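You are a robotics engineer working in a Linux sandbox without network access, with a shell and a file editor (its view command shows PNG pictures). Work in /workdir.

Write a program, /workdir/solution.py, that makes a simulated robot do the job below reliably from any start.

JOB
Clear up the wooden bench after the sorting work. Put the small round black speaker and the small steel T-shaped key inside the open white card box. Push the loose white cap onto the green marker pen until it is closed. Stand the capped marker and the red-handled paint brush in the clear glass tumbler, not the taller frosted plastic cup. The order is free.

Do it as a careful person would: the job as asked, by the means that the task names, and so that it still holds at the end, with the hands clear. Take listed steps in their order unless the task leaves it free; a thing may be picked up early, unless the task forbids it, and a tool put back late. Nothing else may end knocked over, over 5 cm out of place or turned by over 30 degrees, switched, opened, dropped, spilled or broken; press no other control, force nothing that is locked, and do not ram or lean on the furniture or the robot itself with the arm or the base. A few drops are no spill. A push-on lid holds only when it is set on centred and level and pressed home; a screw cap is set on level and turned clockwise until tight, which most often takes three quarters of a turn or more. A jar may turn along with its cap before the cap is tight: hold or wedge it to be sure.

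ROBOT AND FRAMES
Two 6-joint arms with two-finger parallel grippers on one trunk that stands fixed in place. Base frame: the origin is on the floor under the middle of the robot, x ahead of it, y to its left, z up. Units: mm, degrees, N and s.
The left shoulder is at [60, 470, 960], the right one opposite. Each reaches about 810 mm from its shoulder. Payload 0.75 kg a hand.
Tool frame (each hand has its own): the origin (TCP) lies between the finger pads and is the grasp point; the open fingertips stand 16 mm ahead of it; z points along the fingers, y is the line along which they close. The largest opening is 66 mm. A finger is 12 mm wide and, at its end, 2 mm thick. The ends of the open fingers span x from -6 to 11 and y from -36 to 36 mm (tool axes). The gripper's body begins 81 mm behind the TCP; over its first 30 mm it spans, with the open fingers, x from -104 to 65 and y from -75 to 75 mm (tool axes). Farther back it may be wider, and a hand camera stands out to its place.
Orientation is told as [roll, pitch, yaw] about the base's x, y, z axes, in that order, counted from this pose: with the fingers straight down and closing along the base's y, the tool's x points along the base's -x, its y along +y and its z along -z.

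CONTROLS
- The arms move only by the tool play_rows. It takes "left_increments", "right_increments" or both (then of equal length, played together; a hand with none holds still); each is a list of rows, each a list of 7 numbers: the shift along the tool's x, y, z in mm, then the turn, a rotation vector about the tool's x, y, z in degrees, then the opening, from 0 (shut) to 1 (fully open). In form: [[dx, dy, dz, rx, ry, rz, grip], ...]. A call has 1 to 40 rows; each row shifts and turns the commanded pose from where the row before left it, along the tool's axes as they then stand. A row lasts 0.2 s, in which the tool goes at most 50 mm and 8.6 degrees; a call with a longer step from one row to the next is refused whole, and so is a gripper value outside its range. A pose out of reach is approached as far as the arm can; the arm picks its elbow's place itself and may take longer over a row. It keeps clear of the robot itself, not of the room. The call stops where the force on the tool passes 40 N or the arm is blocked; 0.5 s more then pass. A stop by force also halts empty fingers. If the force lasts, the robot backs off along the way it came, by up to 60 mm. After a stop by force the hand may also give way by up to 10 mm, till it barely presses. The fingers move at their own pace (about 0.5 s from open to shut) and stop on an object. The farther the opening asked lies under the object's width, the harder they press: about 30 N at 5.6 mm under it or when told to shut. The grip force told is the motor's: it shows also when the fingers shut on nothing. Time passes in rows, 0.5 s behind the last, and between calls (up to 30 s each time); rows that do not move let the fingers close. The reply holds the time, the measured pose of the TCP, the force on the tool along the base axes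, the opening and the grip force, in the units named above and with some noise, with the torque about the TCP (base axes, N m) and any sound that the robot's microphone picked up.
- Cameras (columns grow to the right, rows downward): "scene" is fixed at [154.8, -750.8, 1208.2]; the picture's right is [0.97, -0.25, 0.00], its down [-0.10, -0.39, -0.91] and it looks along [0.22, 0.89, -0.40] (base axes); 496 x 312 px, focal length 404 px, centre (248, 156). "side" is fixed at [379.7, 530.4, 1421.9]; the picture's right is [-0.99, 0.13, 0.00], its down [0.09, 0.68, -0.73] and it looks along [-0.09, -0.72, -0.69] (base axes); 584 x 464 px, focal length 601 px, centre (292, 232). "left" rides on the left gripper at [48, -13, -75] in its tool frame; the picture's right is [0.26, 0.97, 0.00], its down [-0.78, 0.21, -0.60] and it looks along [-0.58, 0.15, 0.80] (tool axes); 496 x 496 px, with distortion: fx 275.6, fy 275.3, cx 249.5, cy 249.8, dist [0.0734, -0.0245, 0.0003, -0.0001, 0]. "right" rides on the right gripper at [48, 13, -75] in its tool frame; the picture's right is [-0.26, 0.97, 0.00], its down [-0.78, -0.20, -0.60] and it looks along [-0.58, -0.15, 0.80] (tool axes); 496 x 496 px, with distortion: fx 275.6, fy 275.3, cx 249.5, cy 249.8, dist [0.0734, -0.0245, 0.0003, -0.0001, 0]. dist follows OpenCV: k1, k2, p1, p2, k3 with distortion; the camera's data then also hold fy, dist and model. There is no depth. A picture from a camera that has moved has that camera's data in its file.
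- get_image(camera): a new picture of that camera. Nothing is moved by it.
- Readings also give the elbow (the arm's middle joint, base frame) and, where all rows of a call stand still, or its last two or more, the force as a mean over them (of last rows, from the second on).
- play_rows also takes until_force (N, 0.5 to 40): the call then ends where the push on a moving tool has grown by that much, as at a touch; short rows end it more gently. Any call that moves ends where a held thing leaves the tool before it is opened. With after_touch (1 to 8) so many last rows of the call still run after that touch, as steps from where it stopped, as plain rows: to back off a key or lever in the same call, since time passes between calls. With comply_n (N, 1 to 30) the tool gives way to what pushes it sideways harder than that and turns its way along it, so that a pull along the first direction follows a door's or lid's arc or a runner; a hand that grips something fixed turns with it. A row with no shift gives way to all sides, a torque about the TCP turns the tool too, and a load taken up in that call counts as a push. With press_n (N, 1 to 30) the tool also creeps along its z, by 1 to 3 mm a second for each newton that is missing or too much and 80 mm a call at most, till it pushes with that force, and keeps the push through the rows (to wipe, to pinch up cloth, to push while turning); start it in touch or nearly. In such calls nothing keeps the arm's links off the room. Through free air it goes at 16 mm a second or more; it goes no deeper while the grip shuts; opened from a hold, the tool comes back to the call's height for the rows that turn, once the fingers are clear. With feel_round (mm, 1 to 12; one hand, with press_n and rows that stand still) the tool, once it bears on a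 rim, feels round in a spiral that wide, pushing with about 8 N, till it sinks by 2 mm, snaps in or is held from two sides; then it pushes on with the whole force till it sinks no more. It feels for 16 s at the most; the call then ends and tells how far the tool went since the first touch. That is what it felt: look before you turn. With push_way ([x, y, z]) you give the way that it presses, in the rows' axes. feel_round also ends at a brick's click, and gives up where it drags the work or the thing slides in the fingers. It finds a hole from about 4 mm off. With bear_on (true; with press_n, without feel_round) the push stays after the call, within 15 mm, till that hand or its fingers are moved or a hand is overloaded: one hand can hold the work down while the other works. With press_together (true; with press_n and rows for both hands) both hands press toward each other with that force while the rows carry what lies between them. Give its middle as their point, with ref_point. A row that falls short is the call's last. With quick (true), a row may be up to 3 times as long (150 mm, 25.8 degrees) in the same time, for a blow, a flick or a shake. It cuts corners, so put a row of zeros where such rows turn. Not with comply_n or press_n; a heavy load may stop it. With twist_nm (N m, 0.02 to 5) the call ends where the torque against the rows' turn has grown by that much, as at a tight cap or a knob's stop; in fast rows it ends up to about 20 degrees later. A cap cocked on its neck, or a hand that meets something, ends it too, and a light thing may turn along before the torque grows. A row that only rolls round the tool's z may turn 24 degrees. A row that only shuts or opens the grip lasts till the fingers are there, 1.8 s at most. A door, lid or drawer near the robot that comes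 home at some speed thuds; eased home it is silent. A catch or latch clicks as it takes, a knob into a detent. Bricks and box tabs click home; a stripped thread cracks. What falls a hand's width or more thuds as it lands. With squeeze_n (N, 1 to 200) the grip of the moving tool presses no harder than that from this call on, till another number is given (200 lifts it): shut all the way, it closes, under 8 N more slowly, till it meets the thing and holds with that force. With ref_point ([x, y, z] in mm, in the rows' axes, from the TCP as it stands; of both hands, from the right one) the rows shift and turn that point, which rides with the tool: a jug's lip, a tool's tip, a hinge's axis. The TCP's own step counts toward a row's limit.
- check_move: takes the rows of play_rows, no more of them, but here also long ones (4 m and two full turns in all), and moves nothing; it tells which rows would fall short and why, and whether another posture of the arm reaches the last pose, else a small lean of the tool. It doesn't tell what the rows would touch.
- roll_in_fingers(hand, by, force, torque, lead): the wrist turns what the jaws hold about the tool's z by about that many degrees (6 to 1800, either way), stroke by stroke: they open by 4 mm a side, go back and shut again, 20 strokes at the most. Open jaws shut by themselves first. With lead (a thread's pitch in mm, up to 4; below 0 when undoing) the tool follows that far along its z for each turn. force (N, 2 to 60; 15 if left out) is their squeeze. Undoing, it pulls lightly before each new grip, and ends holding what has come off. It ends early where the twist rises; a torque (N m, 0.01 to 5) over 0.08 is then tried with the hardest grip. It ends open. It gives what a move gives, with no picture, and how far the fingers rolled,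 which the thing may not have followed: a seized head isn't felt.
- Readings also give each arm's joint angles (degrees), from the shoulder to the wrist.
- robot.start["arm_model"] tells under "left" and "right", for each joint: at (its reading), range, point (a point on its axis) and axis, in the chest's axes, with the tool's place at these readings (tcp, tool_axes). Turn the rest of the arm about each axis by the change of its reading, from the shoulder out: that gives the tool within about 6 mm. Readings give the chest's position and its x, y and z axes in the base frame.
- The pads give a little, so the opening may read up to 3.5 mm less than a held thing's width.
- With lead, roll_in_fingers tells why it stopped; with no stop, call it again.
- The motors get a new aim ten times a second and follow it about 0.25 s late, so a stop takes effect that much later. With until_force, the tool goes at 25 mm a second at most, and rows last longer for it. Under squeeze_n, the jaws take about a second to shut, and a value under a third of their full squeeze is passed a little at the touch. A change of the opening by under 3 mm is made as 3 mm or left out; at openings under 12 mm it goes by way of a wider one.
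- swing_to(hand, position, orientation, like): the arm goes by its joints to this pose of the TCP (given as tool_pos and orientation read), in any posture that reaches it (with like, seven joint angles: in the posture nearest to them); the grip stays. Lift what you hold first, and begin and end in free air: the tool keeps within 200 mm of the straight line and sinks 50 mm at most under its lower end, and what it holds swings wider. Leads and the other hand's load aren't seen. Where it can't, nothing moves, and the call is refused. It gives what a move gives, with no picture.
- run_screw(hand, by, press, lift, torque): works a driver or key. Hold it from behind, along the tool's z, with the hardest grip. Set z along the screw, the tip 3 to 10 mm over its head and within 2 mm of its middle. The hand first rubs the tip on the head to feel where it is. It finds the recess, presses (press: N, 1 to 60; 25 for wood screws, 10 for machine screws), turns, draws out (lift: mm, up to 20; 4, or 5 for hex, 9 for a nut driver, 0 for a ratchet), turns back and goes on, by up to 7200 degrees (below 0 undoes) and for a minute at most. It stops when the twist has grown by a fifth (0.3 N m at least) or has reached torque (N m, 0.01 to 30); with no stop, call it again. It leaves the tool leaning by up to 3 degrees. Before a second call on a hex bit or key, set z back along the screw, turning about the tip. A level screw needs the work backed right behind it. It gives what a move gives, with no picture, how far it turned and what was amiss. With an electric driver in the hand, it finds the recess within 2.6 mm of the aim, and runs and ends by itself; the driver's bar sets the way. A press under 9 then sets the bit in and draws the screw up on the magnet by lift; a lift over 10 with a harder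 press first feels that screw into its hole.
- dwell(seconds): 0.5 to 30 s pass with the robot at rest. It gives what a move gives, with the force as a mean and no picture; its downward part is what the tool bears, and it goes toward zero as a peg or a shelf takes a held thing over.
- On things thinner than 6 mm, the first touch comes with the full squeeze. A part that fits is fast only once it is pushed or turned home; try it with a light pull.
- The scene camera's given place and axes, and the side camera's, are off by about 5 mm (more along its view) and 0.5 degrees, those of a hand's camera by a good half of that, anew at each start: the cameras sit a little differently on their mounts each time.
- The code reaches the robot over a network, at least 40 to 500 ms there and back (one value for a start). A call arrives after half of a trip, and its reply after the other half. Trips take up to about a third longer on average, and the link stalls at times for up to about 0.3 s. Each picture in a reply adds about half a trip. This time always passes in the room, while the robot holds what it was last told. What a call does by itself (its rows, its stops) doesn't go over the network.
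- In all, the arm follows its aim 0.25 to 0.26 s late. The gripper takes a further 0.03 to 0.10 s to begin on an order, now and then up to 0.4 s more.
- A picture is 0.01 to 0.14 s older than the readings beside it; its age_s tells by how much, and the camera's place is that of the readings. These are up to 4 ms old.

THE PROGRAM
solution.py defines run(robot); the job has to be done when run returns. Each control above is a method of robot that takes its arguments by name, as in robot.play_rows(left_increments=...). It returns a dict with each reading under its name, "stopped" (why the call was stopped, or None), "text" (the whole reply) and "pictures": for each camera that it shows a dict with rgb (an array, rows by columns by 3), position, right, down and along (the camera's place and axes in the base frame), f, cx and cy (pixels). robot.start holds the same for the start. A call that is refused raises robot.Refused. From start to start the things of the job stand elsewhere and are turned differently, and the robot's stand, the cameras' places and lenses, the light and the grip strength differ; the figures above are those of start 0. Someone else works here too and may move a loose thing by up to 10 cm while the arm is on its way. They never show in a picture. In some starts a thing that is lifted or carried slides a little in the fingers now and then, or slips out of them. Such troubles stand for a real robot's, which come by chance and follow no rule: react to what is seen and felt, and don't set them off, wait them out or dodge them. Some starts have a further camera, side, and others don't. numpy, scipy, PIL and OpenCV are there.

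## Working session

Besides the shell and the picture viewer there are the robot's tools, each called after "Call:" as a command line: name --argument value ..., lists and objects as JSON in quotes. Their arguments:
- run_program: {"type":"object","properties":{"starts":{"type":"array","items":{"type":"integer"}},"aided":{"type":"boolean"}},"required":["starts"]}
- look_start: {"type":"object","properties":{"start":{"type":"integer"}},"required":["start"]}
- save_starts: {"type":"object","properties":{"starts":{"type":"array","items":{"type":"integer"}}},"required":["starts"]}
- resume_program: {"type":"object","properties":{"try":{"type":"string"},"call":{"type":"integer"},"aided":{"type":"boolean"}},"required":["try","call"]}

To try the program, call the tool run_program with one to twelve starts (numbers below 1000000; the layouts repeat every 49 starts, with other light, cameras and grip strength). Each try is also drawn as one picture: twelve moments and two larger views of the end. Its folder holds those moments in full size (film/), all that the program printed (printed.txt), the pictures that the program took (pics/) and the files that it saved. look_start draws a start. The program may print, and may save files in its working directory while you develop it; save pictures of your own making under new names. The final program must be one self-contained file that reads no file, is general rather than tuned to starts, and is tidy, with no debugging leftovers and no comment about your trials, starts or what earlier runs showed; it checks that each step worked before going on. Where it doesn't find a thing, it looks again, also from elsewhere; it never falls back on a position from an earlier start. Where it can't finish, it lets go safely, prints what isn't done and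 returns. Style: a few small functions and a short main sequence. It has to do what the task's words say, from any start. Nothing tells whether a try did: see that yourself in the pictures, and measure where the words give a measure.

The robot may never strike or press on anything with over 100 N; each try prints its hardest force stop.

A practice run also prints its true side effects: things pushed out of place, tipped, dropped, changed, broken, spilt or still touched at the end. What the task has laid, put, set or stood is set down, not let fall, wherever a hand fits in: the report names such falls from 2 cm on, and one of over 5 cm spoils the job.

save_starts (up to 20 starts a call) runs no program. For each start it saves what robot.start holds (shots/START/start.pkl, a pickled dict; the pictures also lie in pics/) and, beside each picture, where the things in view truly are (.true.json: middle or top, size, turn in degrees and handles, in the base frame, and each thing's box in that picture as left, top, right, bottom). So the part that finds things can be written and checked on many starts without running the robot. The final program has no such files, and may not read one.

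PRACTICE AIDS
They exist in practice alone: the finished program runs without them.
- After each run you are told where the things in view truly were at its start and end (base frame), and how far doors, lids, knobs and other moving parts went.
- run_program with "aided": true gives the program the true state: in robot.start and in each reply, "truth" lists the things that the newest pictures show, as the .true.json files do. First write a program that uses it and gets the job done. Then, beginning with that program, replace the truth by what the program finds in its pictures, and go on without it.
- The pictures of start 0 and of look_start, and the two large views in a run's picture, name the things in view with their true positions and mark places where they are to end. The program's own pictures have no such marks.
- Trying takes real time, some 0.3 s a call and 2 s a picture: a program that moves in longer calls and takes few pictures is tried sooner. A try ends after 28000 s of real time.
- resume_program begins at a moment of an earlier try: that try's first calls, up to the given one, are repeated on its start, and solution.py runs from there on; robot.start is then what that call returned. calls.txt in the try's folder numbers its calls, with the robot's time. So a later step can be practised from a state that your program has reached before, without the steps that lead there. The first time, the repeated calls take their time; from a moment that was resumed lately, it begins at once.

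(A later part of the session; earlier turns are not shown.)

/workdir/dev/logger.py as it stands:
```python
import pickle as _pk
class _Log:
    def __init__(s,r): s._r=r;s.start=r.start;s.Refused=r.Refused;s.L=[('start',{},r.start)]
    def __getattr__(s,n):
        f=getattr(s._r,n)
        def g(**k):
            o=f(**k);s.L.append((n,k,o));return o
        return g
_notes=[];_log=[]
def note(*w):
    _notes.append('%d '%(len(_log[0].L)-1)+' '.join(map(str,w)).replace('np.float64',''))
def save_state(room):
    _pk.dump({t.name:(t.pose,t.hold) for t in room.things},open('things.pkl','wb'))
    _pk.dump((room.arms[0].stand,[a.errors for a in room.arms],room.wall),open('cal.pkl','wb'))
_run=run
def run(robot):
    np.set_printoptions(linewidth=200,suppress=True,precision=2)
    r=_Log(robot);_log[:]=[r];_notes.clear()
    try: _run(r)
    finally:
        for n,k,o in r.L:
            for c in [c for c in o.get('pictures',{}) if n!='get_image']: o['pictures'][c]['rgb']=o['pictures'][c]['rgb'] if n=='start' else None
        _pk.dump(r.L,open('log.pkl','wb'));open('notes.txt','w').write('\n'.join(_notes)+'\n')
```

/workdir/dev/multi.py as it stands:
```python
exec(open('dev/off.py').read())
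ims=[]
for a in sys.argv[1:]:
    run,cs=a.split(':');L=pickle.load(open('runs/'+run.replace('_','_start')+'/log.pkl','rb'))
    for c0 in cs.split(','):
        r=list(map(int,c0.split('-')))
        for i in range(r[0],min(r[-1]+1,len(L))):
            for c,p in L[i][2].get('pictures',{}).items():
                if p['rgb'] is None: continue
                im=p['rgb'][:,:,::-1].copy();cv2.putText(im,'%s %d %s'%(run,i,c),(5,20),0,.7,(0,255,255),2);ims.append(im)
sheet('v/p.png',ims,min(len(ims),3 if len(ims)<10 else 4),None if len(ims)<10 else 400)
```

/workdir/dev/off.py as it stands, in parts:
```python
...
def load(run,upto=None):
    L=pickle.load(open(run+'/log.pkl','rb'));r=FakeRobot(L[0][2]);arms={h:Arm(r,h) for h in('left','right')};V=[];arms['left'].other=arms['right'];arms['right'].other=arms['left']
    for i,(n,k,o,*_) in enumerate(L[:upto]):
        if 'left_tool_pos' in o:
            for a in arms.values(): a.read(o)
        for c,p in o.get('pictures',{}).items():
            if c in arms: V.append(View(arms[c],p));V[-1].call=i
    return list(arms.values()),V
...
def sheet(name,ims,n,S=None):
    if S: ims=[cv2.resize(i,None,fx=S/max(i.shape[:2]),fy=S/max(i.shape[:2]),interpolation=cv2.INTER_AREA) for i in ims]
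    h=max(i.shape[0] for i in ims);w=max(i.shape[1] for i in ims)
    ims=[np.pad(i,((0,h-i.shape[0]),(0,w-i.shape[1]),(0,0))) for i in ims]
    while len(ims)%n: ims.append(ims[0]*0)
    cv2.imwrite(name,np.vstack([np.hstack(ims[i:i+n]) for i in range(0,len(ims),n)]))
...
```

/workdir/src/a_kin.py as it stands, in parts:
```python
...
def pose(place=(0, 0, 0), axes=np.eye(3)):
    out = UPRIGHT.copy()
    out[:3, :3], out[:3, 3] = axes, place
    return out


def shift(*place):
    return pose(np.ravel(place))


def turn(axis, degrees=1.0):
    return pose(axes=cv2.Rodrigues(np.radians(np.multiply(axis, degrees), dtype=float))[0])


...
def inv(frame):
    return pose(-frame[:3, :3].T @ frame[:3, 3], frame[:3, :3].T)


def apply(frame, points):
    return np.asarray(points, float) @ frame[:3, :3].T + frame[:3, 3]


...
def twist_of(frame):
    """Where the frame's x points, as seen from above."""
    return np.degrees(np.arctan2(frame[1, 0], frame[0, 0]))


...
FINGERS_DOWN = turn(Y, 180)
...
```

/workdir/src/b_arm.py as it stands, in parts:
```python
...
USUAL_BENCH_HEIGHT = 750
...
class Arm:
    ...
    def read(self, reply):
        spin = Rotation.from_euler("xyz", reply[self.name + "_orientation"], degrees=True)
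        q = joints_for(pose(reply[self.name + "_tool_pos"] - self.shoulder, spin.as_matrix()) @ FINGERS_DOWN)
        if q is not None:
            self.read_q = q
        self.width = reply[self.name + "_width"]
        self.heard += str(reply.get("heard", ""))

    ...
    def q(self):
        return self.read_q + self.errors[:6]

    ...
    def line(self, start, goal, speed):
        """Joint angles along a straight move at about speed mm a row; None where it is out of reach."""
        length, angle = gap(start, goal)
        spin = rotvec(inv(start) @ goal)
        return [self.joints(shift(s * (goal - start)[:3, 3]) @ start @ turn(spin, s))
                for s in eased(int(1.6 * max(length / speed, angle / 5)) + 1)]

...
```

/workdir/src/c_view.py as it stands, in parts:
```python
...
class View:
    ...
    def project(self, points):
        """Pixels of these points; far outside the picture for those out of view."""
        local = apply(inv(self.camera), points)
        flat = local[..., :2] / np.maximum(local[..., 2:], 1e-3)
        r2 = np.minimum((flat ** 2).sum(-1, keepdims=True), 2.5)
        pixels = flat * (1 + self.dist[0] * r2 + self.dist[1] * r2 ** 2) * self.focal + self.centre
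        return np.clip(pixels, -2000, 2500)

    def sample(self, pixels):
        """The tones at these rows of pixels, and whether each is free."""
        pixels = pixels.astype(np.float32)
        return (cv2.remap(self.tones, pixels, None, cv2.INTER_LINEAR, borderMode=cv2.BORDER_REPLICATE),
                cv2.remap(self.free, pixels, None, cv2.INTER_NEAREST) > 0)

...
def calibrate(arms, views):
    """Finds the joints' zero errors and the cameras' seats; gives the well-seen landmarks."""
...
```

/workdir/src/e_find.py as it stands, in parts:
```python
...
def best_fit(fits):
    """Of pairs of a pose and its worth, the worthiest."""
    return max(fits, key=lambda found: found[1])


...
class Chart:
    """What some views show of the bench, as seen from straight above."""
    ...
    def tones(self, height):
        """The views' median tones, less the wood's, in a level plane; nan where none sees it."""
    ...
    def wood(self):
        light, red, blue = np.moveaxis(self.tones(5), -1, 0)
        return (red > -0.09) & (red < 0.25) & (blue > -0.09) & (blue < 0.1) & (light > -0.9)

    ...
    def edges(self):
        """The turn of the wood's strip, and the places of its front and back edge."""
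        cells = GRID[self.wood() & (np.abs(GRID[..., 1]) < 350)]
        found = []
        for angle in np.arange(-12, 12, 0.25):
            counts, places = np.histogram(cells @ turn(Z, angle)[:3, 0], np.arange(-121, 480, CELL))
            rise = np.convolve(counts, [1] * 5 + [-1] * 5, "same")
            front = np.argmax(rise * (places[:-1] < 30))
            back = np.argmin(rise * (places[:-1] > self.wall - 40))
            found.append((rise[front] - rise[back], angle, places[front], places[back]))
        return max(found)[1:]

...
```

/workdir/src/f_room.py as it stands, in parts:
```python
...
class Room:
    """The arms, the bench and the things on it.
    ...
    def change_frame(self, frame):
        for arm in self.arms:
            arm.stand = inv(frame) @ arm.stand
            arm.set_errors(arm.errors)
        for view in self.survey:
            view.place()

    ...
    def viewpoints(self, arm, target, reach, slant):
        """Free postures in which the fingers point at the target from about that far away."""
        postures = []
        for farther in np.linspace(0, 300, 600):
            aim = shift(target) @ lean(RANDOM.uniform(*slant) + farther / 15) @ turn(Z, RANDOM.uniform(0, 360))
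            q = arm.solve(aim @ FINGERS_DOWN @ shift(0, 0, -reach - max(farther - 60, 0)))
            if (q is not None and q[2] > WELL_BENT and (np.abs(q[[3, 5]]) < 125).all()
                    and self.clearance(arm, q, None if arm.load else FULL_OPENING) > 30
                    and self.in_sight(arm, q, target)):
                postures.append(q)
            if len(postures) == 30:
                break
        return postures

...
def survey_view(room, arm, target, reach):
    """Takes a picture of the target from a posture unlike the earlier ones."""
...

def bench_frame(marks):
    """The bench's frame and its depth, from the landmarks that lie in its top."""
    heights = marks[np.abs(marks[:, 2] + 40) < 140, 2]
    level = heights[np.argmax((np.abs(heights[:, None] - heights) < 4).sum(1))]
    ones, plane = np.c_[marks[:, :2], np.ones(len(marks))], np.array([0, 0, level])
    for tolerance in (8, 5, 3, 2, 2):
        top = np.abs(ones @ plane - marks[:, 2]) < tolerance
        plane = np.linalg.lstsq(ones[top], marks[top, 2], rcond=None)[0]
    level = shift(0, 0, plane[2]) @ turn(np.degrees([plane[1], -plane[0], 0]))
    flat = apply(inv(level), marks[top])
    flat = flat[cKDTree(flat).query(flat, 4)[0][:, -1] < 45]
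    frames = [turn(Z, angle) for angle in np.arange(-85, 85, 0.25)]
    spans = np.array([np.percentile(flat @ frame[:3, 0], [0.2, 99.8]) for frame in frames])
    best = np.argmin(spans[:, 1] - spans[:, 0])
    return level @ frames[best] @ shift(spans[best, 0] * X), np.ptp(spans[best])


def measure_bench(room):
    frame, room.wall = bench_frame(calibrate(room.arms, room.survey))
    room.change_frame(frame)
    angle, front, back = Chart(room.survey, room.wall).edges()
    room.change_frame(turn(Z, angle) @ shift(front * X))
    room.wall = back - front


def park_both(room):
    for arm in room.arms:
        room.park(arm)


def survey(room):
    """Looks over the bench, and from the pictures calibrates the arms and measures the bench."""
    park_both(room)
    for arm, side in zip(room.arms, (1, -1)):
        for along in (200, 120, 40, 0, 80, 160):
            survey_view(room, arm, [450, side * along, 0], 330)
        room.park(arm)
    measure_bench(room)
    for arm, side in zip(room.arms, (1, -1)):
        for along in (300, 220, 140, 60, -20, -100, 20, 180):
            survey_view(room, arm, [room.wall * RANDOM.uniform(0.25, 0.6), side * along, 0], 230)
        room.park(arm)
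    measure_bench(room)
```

```bash
cd /workdir && export OMP_NUM_THREADS=1 && python3 - <<'EOF'
exec(open('dev/off.py').read())
def note(*a): pass
for run in ('runs/038_start214','runs/033_start165'):
    arms,V=load(run);room=Room(arms[0].robot);room.arms=arms;room.survey=V[2:14]
    measure_bench(room);F=inv(arms[0].stand);print(run,'first',F[:3,3],twist_of(F),room.wall)
    st,er,wall=pickle.load(open(run+'/cal.pkl','rb'));F=inv(st);print('   final',F[:3,3],twist_of(F),wall)
    L=pickle.load(open(run+'/log.pkl','rb'))
    for i,(n,k,o) in enumerate(L[:90]):
        if n=='play_rows':
            h=list(k)[0].split('_')[0];q=o[h+'_joint angles']
            if abs(q[0])>80:
                T=pose(o[h+'_tool_pos'],Rotation.from_euler('xyz',o[h+'_orientation'],degrees=True).as_matrix())@FINGERS_DOWN
                print('  ',i,h,q[0],T[:3,3],'aims at',(T[:3,3]+T[:3,2]*(735-T[2,3])/T[2,2]).round())
EOF
cat runs/033_start165/printed.txt
```

```text
runs/038_start214 first [  68.36 -110.35  732.74] -79.25035334309688 438
   final [ 241.61 -294.98  733.17] -44.99947686324734 310
   9 left 84.4 [ 208.1  121.1 1068.8] aims at [454.  54. 735.]
   10 left 87.8 [ 197.1  111.6 1075. ] aims at [474.  38. 735.]
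   36 left 91.3 [ 144.6  -46.  1016.8] aims at [ 329. -250.  735.]
   40 left 95.1 [  52.3  -85.9 1016.6] aims at [ 110. -329.  735.]
   42 left 96.4 [  -0.4 -136.3  938.5] aims at [  -3. -240.  735.]
   44 left 111.6 [ -25.9  -57.6 1010.1] aims at [ 125. -232.  735.]
   49 right 106.8 [-119.9 -124.3 1034.4] aims at [-198. -332.  735.]
   51 right 111.7 [-130.  -153.7 1010.4] aims at [-161. -344.  735.]
   59 left 99.3 [  83.6  -96.1 1011. ] aims at [ 275. -270.  735.]
   61 left 101.2 [  26.1  -68.1 1017. ] aims at [ 117. -320.  735.]
   63 left 89.1 [ 128.6  -70.5 1029.8] aims at [ 256. -329.  735.]
   69 right 112.7 [ -37.6 -371.8  947.1] aims at [ -62. -473.  735.]
   70 right 112.7 [ -37.5 -372.   947. ] aims at [ -62. -474.  735.]
   72 right 111.3 [ -15.8 -315.9  985.5] aims at [  19. -464.  735.]
   74 right 109.3 [  -0.3 -257.6 1077.3] aims at [  86. -424.  735.]
   84 right 107.4 [  12.7 -312.  1025.6] aims at [  57. -441.  735.]
runs/033_start165 first [  84.25 -189.69  734.86] -65.75105937662418 482
   final [ 219.69 -322.65  733.18] -44.75035792838445 310
   11 left 81.1 [ 242.4   15.6 1068.8] aims at [469.   4. 735.]
   13 left 82.8 [ 227.4   55.1 1066.5] aims at [458.  81. 735.]
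   48 right -96.9 [  71.8 -610.3 1056.7] aims at [ 111. -678.  735.]
   63 left 85.0 [ 186.5  -18.4 1039. ] aims at [ 390. -257.  735.]
   72 right -91.0 [  74.3 -684.8  950.3] aims at [  97. -600.  735.]
Trouble: the right arm was stopped on its way: None
Trouble: the brush did not go into the tumbler
Trouble: the brush did not go into the tumbler
Trouble: the brush did not go into the tumbler
Trouble: the fingers missed the brush
Trouble: the brush was not where it had been seen
```

```bash
cd /workdir && export OMP_NUM_THREADS=1 && python3 - <<'EOF'
exec(open('dev/off.py').read())
seen={}
for f in sorted(glob.glob('runs/*/cal.pkl')):
    st,er,wall=pickle.load(open(f,'rb'));F=inv(st);s=int(f.split('start')[1].split('/')[0])
    seen.setdefault(s%49,[]).append((f[5:8],s,round(twist_of(F)),round(wall)))
print(len(seen))
for k,v in sorted(seen.items()):
    if any(abs(x[2])>3 or abs(x[3]-308)>12 for x in v): print(k,v)
ims=[]
for run,n in (('runs/038_start214',14),('runs/033_start165',14),('runs/038_start215',14)):
    arms,V=load(run);room=Room(arms[0].robot);room.arms=arms;room.survey=V[2:n]
    marks=calibrate(arms,room.survey);frame,wall=bench_frame(marks);print(run,len(marks),frame[:3,3],twist_of(frame),wall)
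    im=np.full((600,600,3),255,'u1');P=lambda p:(int(300-p[1]/3),int(500-p[0]/2.5*1))
    P=lambda p:(int(300-p[1]/2.5),int(480-p[0]/2.5))
    h=apply(inv(frame),marks)[:,2]
    for m,z in zip(marks,h): cv2.circle(im,P(m),2 if abs(z)<2 else 1,(0,0,255) if abs(z)<2 else (200,200,0) if z>0 else (150,150,150),-1)
    for x in (0,wall): cv2.line(im,P(apply(frame,[x,-900,0])),P(apply(frame,[x,900,0])),(0,160,0),1)
    st,er,w=pickle.load(open(run+'/cal.pkl','rb'))
    for x in (0,w): cv2.line(im,P(apply(inv(st),[x,-900,0])),P(apply(inv(st),[x,900,0])),(255,0,0),1)
    cv2.circle(im,P([0,0]),5,(0,0,0),-1);ims.append(im)
sheet('v/p.png',ims,3)
EOF
python3 dev/multi.py 038_214:5,7,11,13,15,17 >/dev/null 2>&1; ls runs/038_start214/pics | head -24 | tr '\n' ' '
```

```text
49
18 [('007', 18, -45, 308), ('020', 18, -45, 310), ('033', 165, -45, 310), ('038', 214, -45, 310)]
runs/038_start214 457 [  89.44 -221.36  -17.62] -68.0003532223912 169.87873963021238
runs/033_start165 411 [ 101.91 -228.9   -15.36] -66.00105593982744 173.66022857920944
runs/038_start215 281 [356.95   7.79 -14.44] 1.2501656533556054 176.85693239749008
000_left.json 000_left.png 000_right.json 000_right.png 000_scene.json 000_scene.png 000_side.json 000_side.png 007_left.json 007_left.png 012_left.json 012_left.png 016_left.json 016_left.png 019_left.json 019_left.png 022_left.json 022_left.png 025_left.json 025_left.png 031_right.json 031_right.png 036_right.json 036_right.png 
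```

```bash
cd /workdir && export OMP_NUM_THREADS=1 && cat > dev/t_frame.py <<'EOF'
exec(open('dev/off.py').read())
ims=[];ims2=[]
for run,n in (('runs/038_start214',14),('runs/033_start165',14),('runs/038_start215',14)):
    arms,V=load(run);room=Room(arms[0].robot);room.arms=arms;room.survey=V[2:n]
    marks=calibrate(arms,room.survey);frame,wall=bench_frame(marks)
    im=np.full((500,600,3),255,'u1')
    P=lambda p:(int(300-p[1]/2.5),int(420-p[0]/2.5))
    h=apply(inv(frame),marks)[:,2]
    for m,z in zip(marks,h): cv2.circle(im,P(m),2 if abs(z)<2 else 1,(0,0,255) if abs(z)<2 else (200,200,0) if z>0 else (150,150,150),-1)
    for x in (0,wall): cv2.line(im,P(apply(frame,[x,-900,0])),P(apply(frame,[x,900,0])),(0,160,0),1)
    st,er,w=pickle.load(open(run+'/cal.pkl','rb'))
    for x in (0,w): cv2.line(im,P(apply(inv(st),[x,-900,0])),P(apply(inv(st),[x,900,0])),(255,0,0),1)
    cv2.circle(im,P([0,0]),5,(0,0,0),-1);ims.append(im)
    u,v=np.meshgrid(np.arange(600.),np.arange(500.));G=np.stack([(420-v)*2.5,(300-u)*2.5,0*u+frame[2,3]],-1);S=[]
    for w in room.survey:
        t,f=w.sample(w.project(G));px=w.project(G).astype('f4');c=cv2.remap(w.rgb,px,None,cv2.INTER_LINEAR).astype('f4');c[~f]=np.nan;S.append(c)
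    import warnings;warnings.simplefilter('ignore');ims2.append(np.nan_to_num(np.nanmedian(S,0))[...,::-1].astype('u1'))
sheet('v/p.png',ims+ims2,3)
EOF
python3 dev/t_frame.py
```

```text
(no output)
```

View /workdir/v/p.png

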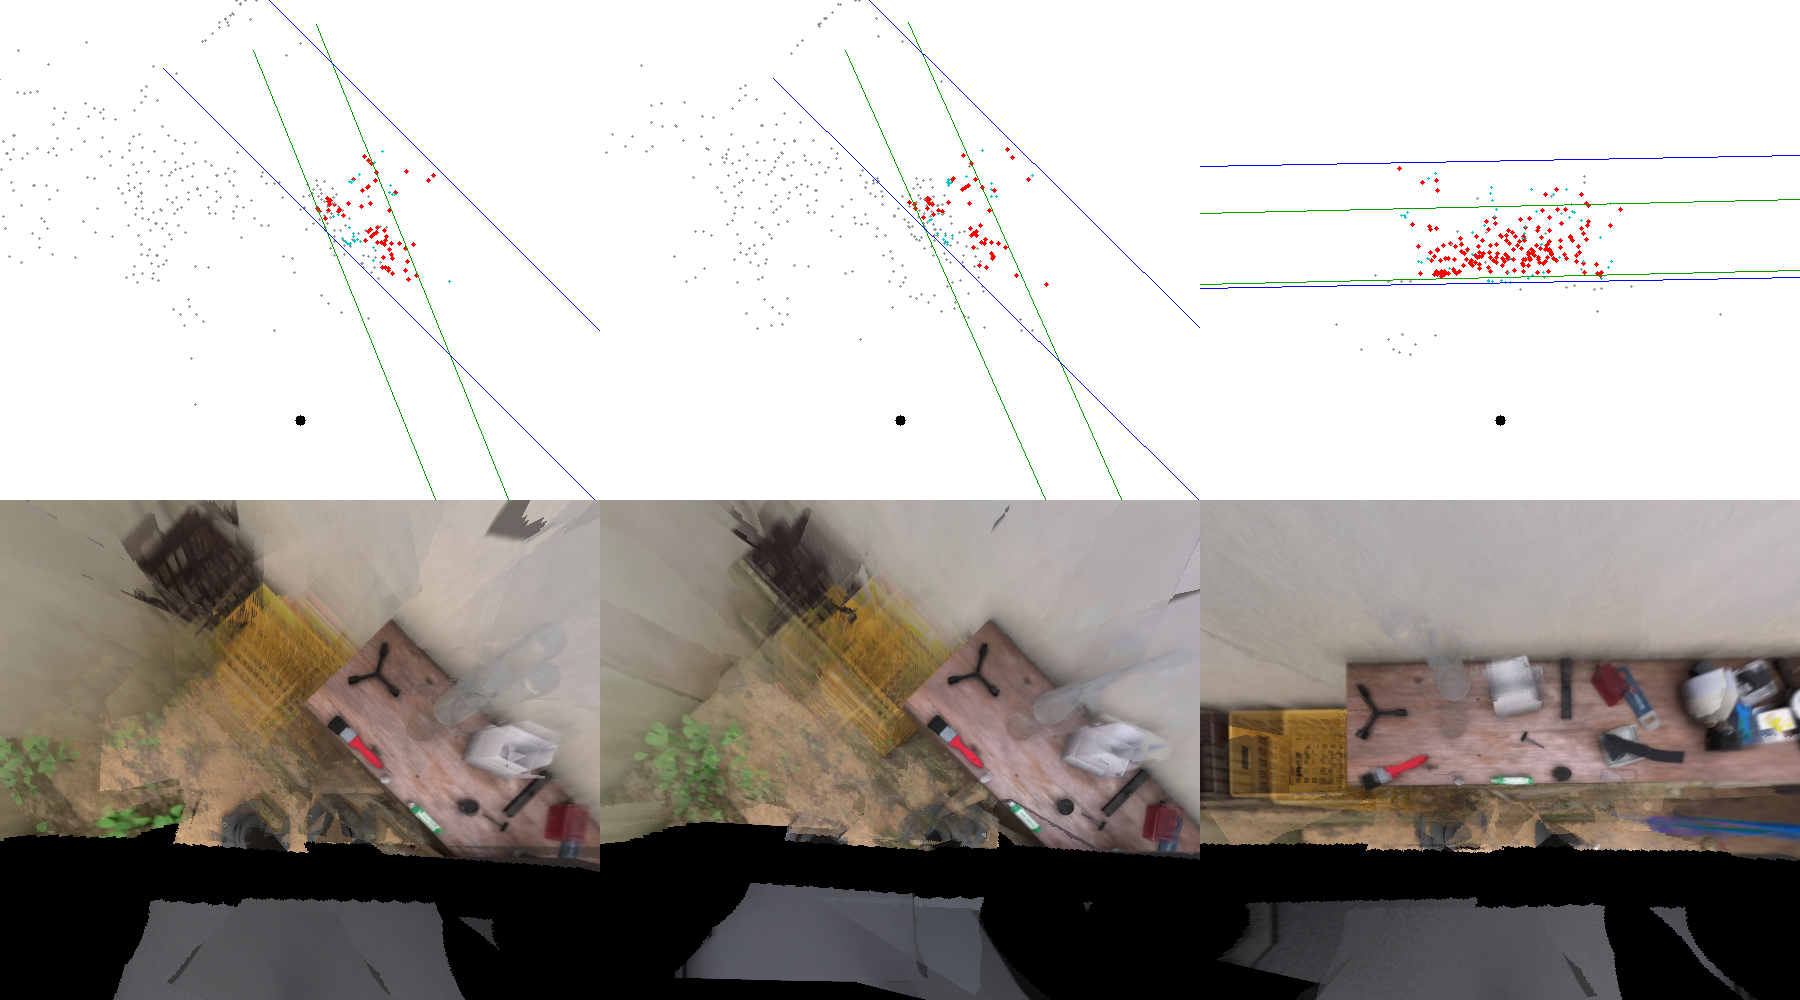

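```bash
cd /workdir && export OMP_NUM_THREADS=1 && mkdir -p old/c9 && cp -r src old/c9/src_036 && python3 - <<'EOF'
s=open('src/f_room.py').read()
a=s.index('def bench_frame');b=s.index('def park_both')
new='''def bench_top(marks):
    """A level frame in the bench's top, and the landmarks that lie in that."""
    heights = marks[np.abs(marks[:, 2] + 40) < 140, 2]
    level = heights[np.argmax((np.abs(heights[:, None] - heights) < 4).sum(1))]
    ones, plane = np.c_[marks[:, :2], np.ones(len(marks))], np.array([0, 0, level])
    for tolerance in (8, 5, 3, 2, 2):
        top = np.abs(ones @ plane - marks[:, 2]) < tolerance
        plane = np.linalg.lstsq(ones[top], marks[top, 2], rcond=None)[0]
    level = shift(0, 0, plane[2]) @ turn(np.degrees([plane[1], -plane[0], 0]))
    flat = apply(inv(level), marks[top])
    return level, flat[cKDTree(flat).query(flat, 4)[0][:, -1] < 45]


def measure_bench(room):
    """Calibrates the arms, and sets the bench's frame where the wood's edges show most clearly."""
    level, marks = bench_top(calibrate(room.arms, room.survey))
    found = []
    for angle in range(-60, 61, 20):
        near, far = np.percentile(marks @ turn(Z, angle)[:3, 0], [0.2, 99.8])
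        frame = level @ turn(Z, angle) @ shift(near * X)
        room.change_frame(frame)
        clearness, spin, front, back = Chart(room.survey, far - near).edges()
        room.change_frame(inv(frame))
        found.append(((frame @ turn(Z, spin) @ shift(front * X), back - front), clearness))
    note("bench", [f[1] for f in found])
    frame, room.wall = best_fit(found)[0]
    room.change_frame(frame)


'''
s=s[:a]+new+s[b:]
s=s.replace("survey_view(room, arm, [450, side * along, 0], 330)","survey_view(room, arm, apply(arm.stand, [450, side * along, USUAL_BENCH_HEIGHT]), 330)")
s=s.replace("(np.abs(q[[3, 5]]) < 125).all()","(np.abs(q[[0, 3, 5]]) < [95, 125, 125]).all()")
open('src/f_room.py','w').write(s)
s=open('src/e_find.py').read()
s=s.replace('''"""The turn of the wood's strip, and the places of its front and back edge."""''','''"""How clearly the wood's strip shows, its turn, and the places of its front and back edge."""''').replace("return max(found)[1:]","return max(found)")
open('src/e_find.py','w').write(s)
EOF
cat > dev/t_frame2.py <<'EOF'
exec(open('dev/off.py').read())
N=[]
def note(*a): N.append(a)
runs=['runs/038_start214','runs/033_start165','runs/020_start18']+sorted(glob.glob('runs/036_*'))+sorted(glob.glob('runs/038_*'))[1:]
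for run in runs[int(sys.argv[1])::2]:
    arms,V=load(run);room=Room(arms[0].robot);room.arms=arms;st,er,wall=pickle.load(open(run+'/cal.pkl','rb'))
    for n in (14,30):
        room.survey=V[2:n];room.change_frame(np.eye(4));t=time.time()
        measure_bench(room);D=st@inv(arms[0].stand);print(run[5:],n,D[[0,2],3].round(1),round(twist_of(D),1),room.wall,wall,np.array(N[-1][1]),round(time.time()-t),flush=True)
EOF
(python3 dev/t_frame2.py 0 > /tmp/a.txt 2>&1 &) ; timeout 540 python3 dev/t_frame2.py 1; sleep 30; cat /tmp/a.txt
```

```text
033_start165 14 [-170.     0.7] 44.8 520 310 [ 490 1678 1479 1877 1677 1043  781] 5
033_start165 30 [-1.8  0.4] 0.0 314 310 [ 862 1254 1233  962   74  149  932] 11
036_start202 14 [-1.8 -0.1] 0.3 306 304 [ 232  873  680 1855  733 1165  269] 5
036_start202 30 [-0.2 -0. ] -0.3 304 304 [ 128  102  547 1989  787  142  331] 12
036_start204 14 [-3.1 -0.3] 0.2 308 304 [  54   78  966 1985  649  838  736] 4
036_start204 30 [-0.  0.] 0.2 304 304 [ 192  143  657 2134  764  113  527] 11
036_start206 14 [-0.4  0.4] 0.0 308 308 [  60  114  812 2127  754 1003  473] 4
036_start206 30 [-0. -0.] -0.0 308 308 [ 154  132  804 2441  756  177  655] 12
036_start208 14 [-3.2 -0.3] -0.0 306 304 [  98  709  553 1723  465  610  754] 5
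036_start208 30 [-0. -0.] 0.0 304 304 [ 162  328  525 1877  489  126  432] 12
036_start210 14 [ 0.6 -0.6] -0.2 306 306 [ 117  595  833 2128 1005  981  854] 5
036_start210 30 [2.2 0. ] -0.3 304 306 [ 312  122  560 2189  877  142  694] 11
036_start212 14 [-0.5 -0.6] -0.3 306 306 [  91 1160  577 1929  745  778  624] 4
036_start212 30 [ 1.1 -0. ] -0.2 304 306 [ 226  503  764 2175  762  118  739] 11
038_start215 14 [-2.3  0.1] -0.3 306 306 [ 510 1136  718 2094  441  867 1011] 4
038_start215 30 [-0.4 -0.1] -0.3 306 306 [ 112  135  717 2168  824  120  910] 10
038_start217 14 [-5.4  0. ] 0.2 308 302 [ 383  991  742 1669  676  317  192] 4
038_start217 30 [0.4 0. ] 0.2 302 302 [ 183  898  406 1613  544  174  277] 10
038_start219 14 [-2.7  0.3] 0.3 306 304 [ 356  670  642 1981  672 1369  798] 4
038_start219 30 [-0.1 -0. ] -0.2 304 304 [ 102  114  676 2227  822  190  327] 10
038_start214 14 [-69.3  -1. ] 25.0 392 310 [ 321 1214 1577 1343 1263  717 1441] 5
038_start214 30 [-3.4 -0.3] 0.2 314 310 [ 884  798 1490  796  735  635 1340] 11
020_start18 14 [-152.3   -0.3] 45.0 520 310 [ 344 1642 1276 1923 1431 1481 1664] 5
020_start18 30 [-263.9   -0.1] 45.0 470 310 [ 716 1269 1125 1362  118  448 1032] 11
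036_start203 14 [ 1.3 -0.8] -0.3 306 308 [  55  267  808 1946  741 1046 1012] 4
036_start203 30 [2.1 0. ] -0.2 304 308 [  99  145  551 2267  769   98  871] 12
036_start205 14 [ 0.6 -0.4] -0.2 306 304 [  87 1190  816 2161  669  911  788] 5
036_start205 30 [ 0.3 -0. ] -0.3 304 304 [ 183  188  721 2211  853  130  370] 12
036_start207 14 [-2.   1.1] 0.3 306 304 [ 910   53  634 2446 1039 1004  894] 4
036_start207 30 [0.7 0. ] -0.0 304 304 [ 171  143  627 2619  641  159  862] 11
036_start209 14 [ 0.4 -0.1] 0.0 304 306 [ 236  809  683 1990  721 1322  531] 4
036_start209 30 [ 2.4 -0. ] -0.2 302 306 [ 102  123  669 1913  839  217  324] 12
036_start211 14 [-1.9 -0. ] -0.2 310 306 [  71  542  723 1984  735 1002 1095] 4
036_start211 30 [-0.6 -0. ] -0.3 308 306 [ 122  156  638 2094  784  165  867] 10
036_start213 14 [-0.1 -0.2] 0.3 306 306 [ 596  828  908 2315  686 1162  964] 4
036_start213 30 [-0.7  0. ] 0.2 306 306 [ 111  105  632 2321  948  228  762] 10
038_start216 14 [0.  0.3] -0.0 308 308 [ 952  534 1188 2196  829 1773  927] 4
038_start216 30 [0. 0.] -0.0 308 308 [ 155  121  829 2236 1041  187  424] 11
038_start218 14 [-0.5 -0.8] 0.3 306 306 [ 174  116  899 2344  974 1605  936] 4
038_start218 30 [-0.9 -0.1] 0.2 306 306 [ 189  160  772 2484 1012  146  837] 9
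```

```bash
cd /workdir && export OMP_NUM_THREADS=1 && cat > dev/t_frame3.py <<'EOF'
exec(open('dev/off.py').read())
runs=['runs/038_start214','runs/033_start165','runs/020_start18','runs/007_start18','runs/038_start215','runs/038_start216','runs/038_start217','runs/036_start208']
out={}
for run in runs:
    try: arms,V=load(run)
    except Exception as e: print(run,e);continue
    room=Room(arms[0].robot);room.arms=arms;room.survey=V[2:14];st,er,wall=pickle.load(open(run+'/cal.pkl','rb'))
    marks=calibrate(arms,room.survey);arms[0].robot=arms[1].robot=room.robot=None
    out[run]=(arms,room.survey,marks,st,wall)
pickle.dump(out,open('/tmp/first.pkl','wb'))
EOF
python3 dev/t_frame3.py; cat > dev/t_frame4.py <<'EOF'
exec(open('dev/off.py').read())
D=pickle.load(open('/tmp/first.pkl','rb'));ims=[]
for run,(arms,V,marks,st,wall) in D.items():
    room=Room.__new__(Room);room.arms,room.survey=arms,V
    level,flat=bench_top(marks)
    frames=[turn(Z,a) for a in np.arange(-85,85,.25)];spans=np.array([np.percentile(flat@f[:3,0],[.2,99.8]) for f in frames]);b=np.argmin(spans[:,1]-spans[:,0])
    room.change_frame(level@frames[b]@shift(spans[b,0]*X));c=Chart(V,np.ptp(spans[b]));t=c.tones(5)
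    im=np.nan_to_num(np.clip(128+t*[80,400,400],0,255)).astype('u1');w=(c.wood()*200+55*np.isfinite(t[...,0])).astype('u1')[...,None].repeat(3,2)
    ims.append(np.vstack([im[::-1,::-1],w[::-1,::-1]]))
sheet('v/p.png',ims,4,440)
EOF
python3 dev/t_frame4.py
```

```text
(no output)
```

View /workdir/v/p.png

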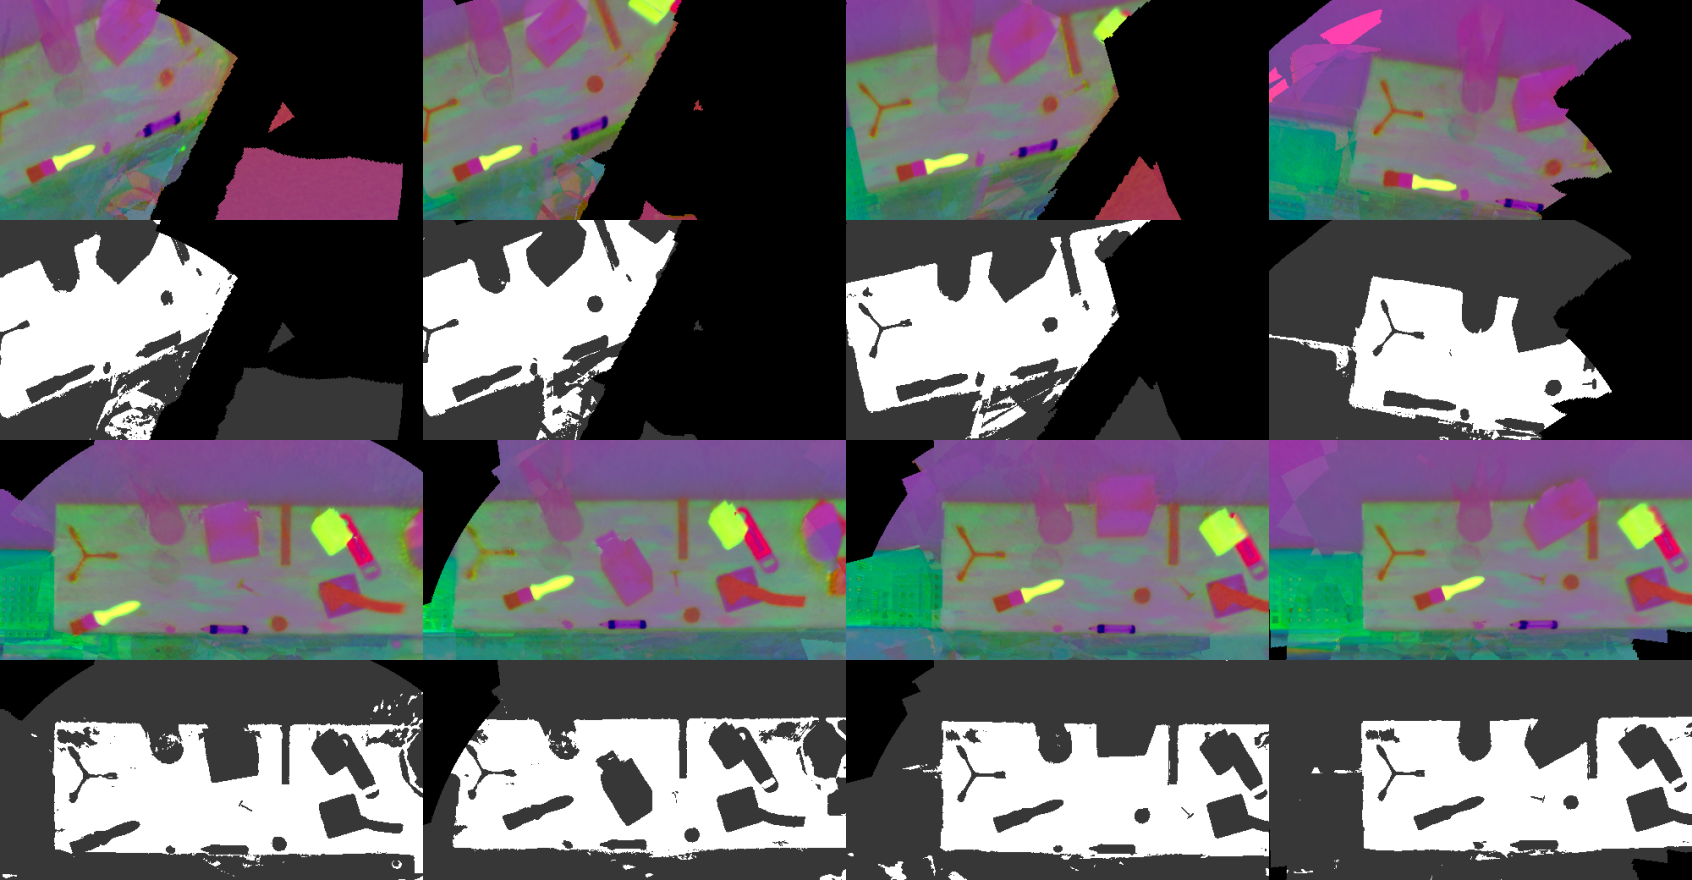

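```bash
cd /workdir && ls && diff -r old/c9/src_036 src; cat mkfinal.sh mk.sh
```

```text
dev
grid.py
mk.sh
mkfinal.sh
mont.py
n.sh
old
pics
runs
shots
solution.py
src
start0
sub.py
tab.py
v
diff -r old/c9/src_036/e_find.py src/e_find.py
149c149
<         """The turn of the wood's strip, and the places of its front and back edge."""
---
>         """How clearly the wood's strip shows, its turn, and the places of its front and back edge."""
158c158
<         return max(found)[1:]
---
>         return max(found)
diff -r old/c9/src_036/f_room.py src/f_room.py
116c116
<             if (q is not None and q[2] > WELL_BENT and (np.abs(q[[3, 5]]) < 125).all()
---
>             if (q is not None and q[2] > WELL_BENT and (np.abs(q[[0, 3, 5]]) < [95, 125, 125]).all()
157,158c157,158
< def bench_frame(marks):
<     """The bench's frame and its depth, from the landmarks that lie in its top."""
---
> def bench_top(marks):
>     """A level frame in the bench's top, and the landmarks that lie in that."""
167,171c167
<     flat = flat[cKDTree(flat).query(flat, 4)[0][:, -1] < 45]
<     frames = [turn(Z, angle) for angle in np.arange(-85, 85, 0.25)]
<     spans = np.array([np.percentile(flat @ frame[:3, 0], [0.2, 99.8]) for frame in frames])
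<     best = np.argmin(spans[:, 1] - spans[:, 0])
<     return level @ frames[best] @ shift(spans[best, 0] * X), np.ptp(spans[best])
---
>     return level, flat[cKDTree(flat).query(flat, 4)[0][:, -1] < 45]
175c171,182
<     frame, room.wall = bench_frame(calibrate(room.arms, room.survey))
---
>     """Calibrates the arms, and sets the bench's frame where the wood's edges show most clearly."""
>     level, marks = bench_top(calibrate(room.arms, room.survey))
>     found = []
>     for angle in range(-60, 61, 20):
>         near, far = np.percentile(marks @ turn(Z, angle)[:3, 0], [0.2, 99.8])
>         frame = level @ turn(Z, angle) @ shift(near * X)
>         room.change_frame(frame)
>         clearness, spin, front, back = Chart(room.survey, far - near).edges()
>         room.change_frame(inv(frame))
>         found.append(((frame @ turn(Z, spin) @ shift(front * X), back - front), clearness))
>     note("bench", [f[1] for f in found])
>     frame, room.wall = best_fit(found)[0]
177,179d183
<     angle, front, back = Chart(room.survey, room.wall).edges()
<     room.change_frame(turn(Z, angle) @ shift(front * X))
<     room.wall = back - front
192c196
<             survey_view(room, arm, [450, side * along, 0], 330)
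---
>             survey_view(room, arm, apply(arm.stand, [450, side * along, USUAL_BENCH_HEIGHT]), 330)
#!/bin/sh
cat src/*.py | grep -v '^ *note(\|^ *save_state(' > solution.py
#!/bin/sh
cat src/*.py "$@" dev/logger.py > solution.py
```

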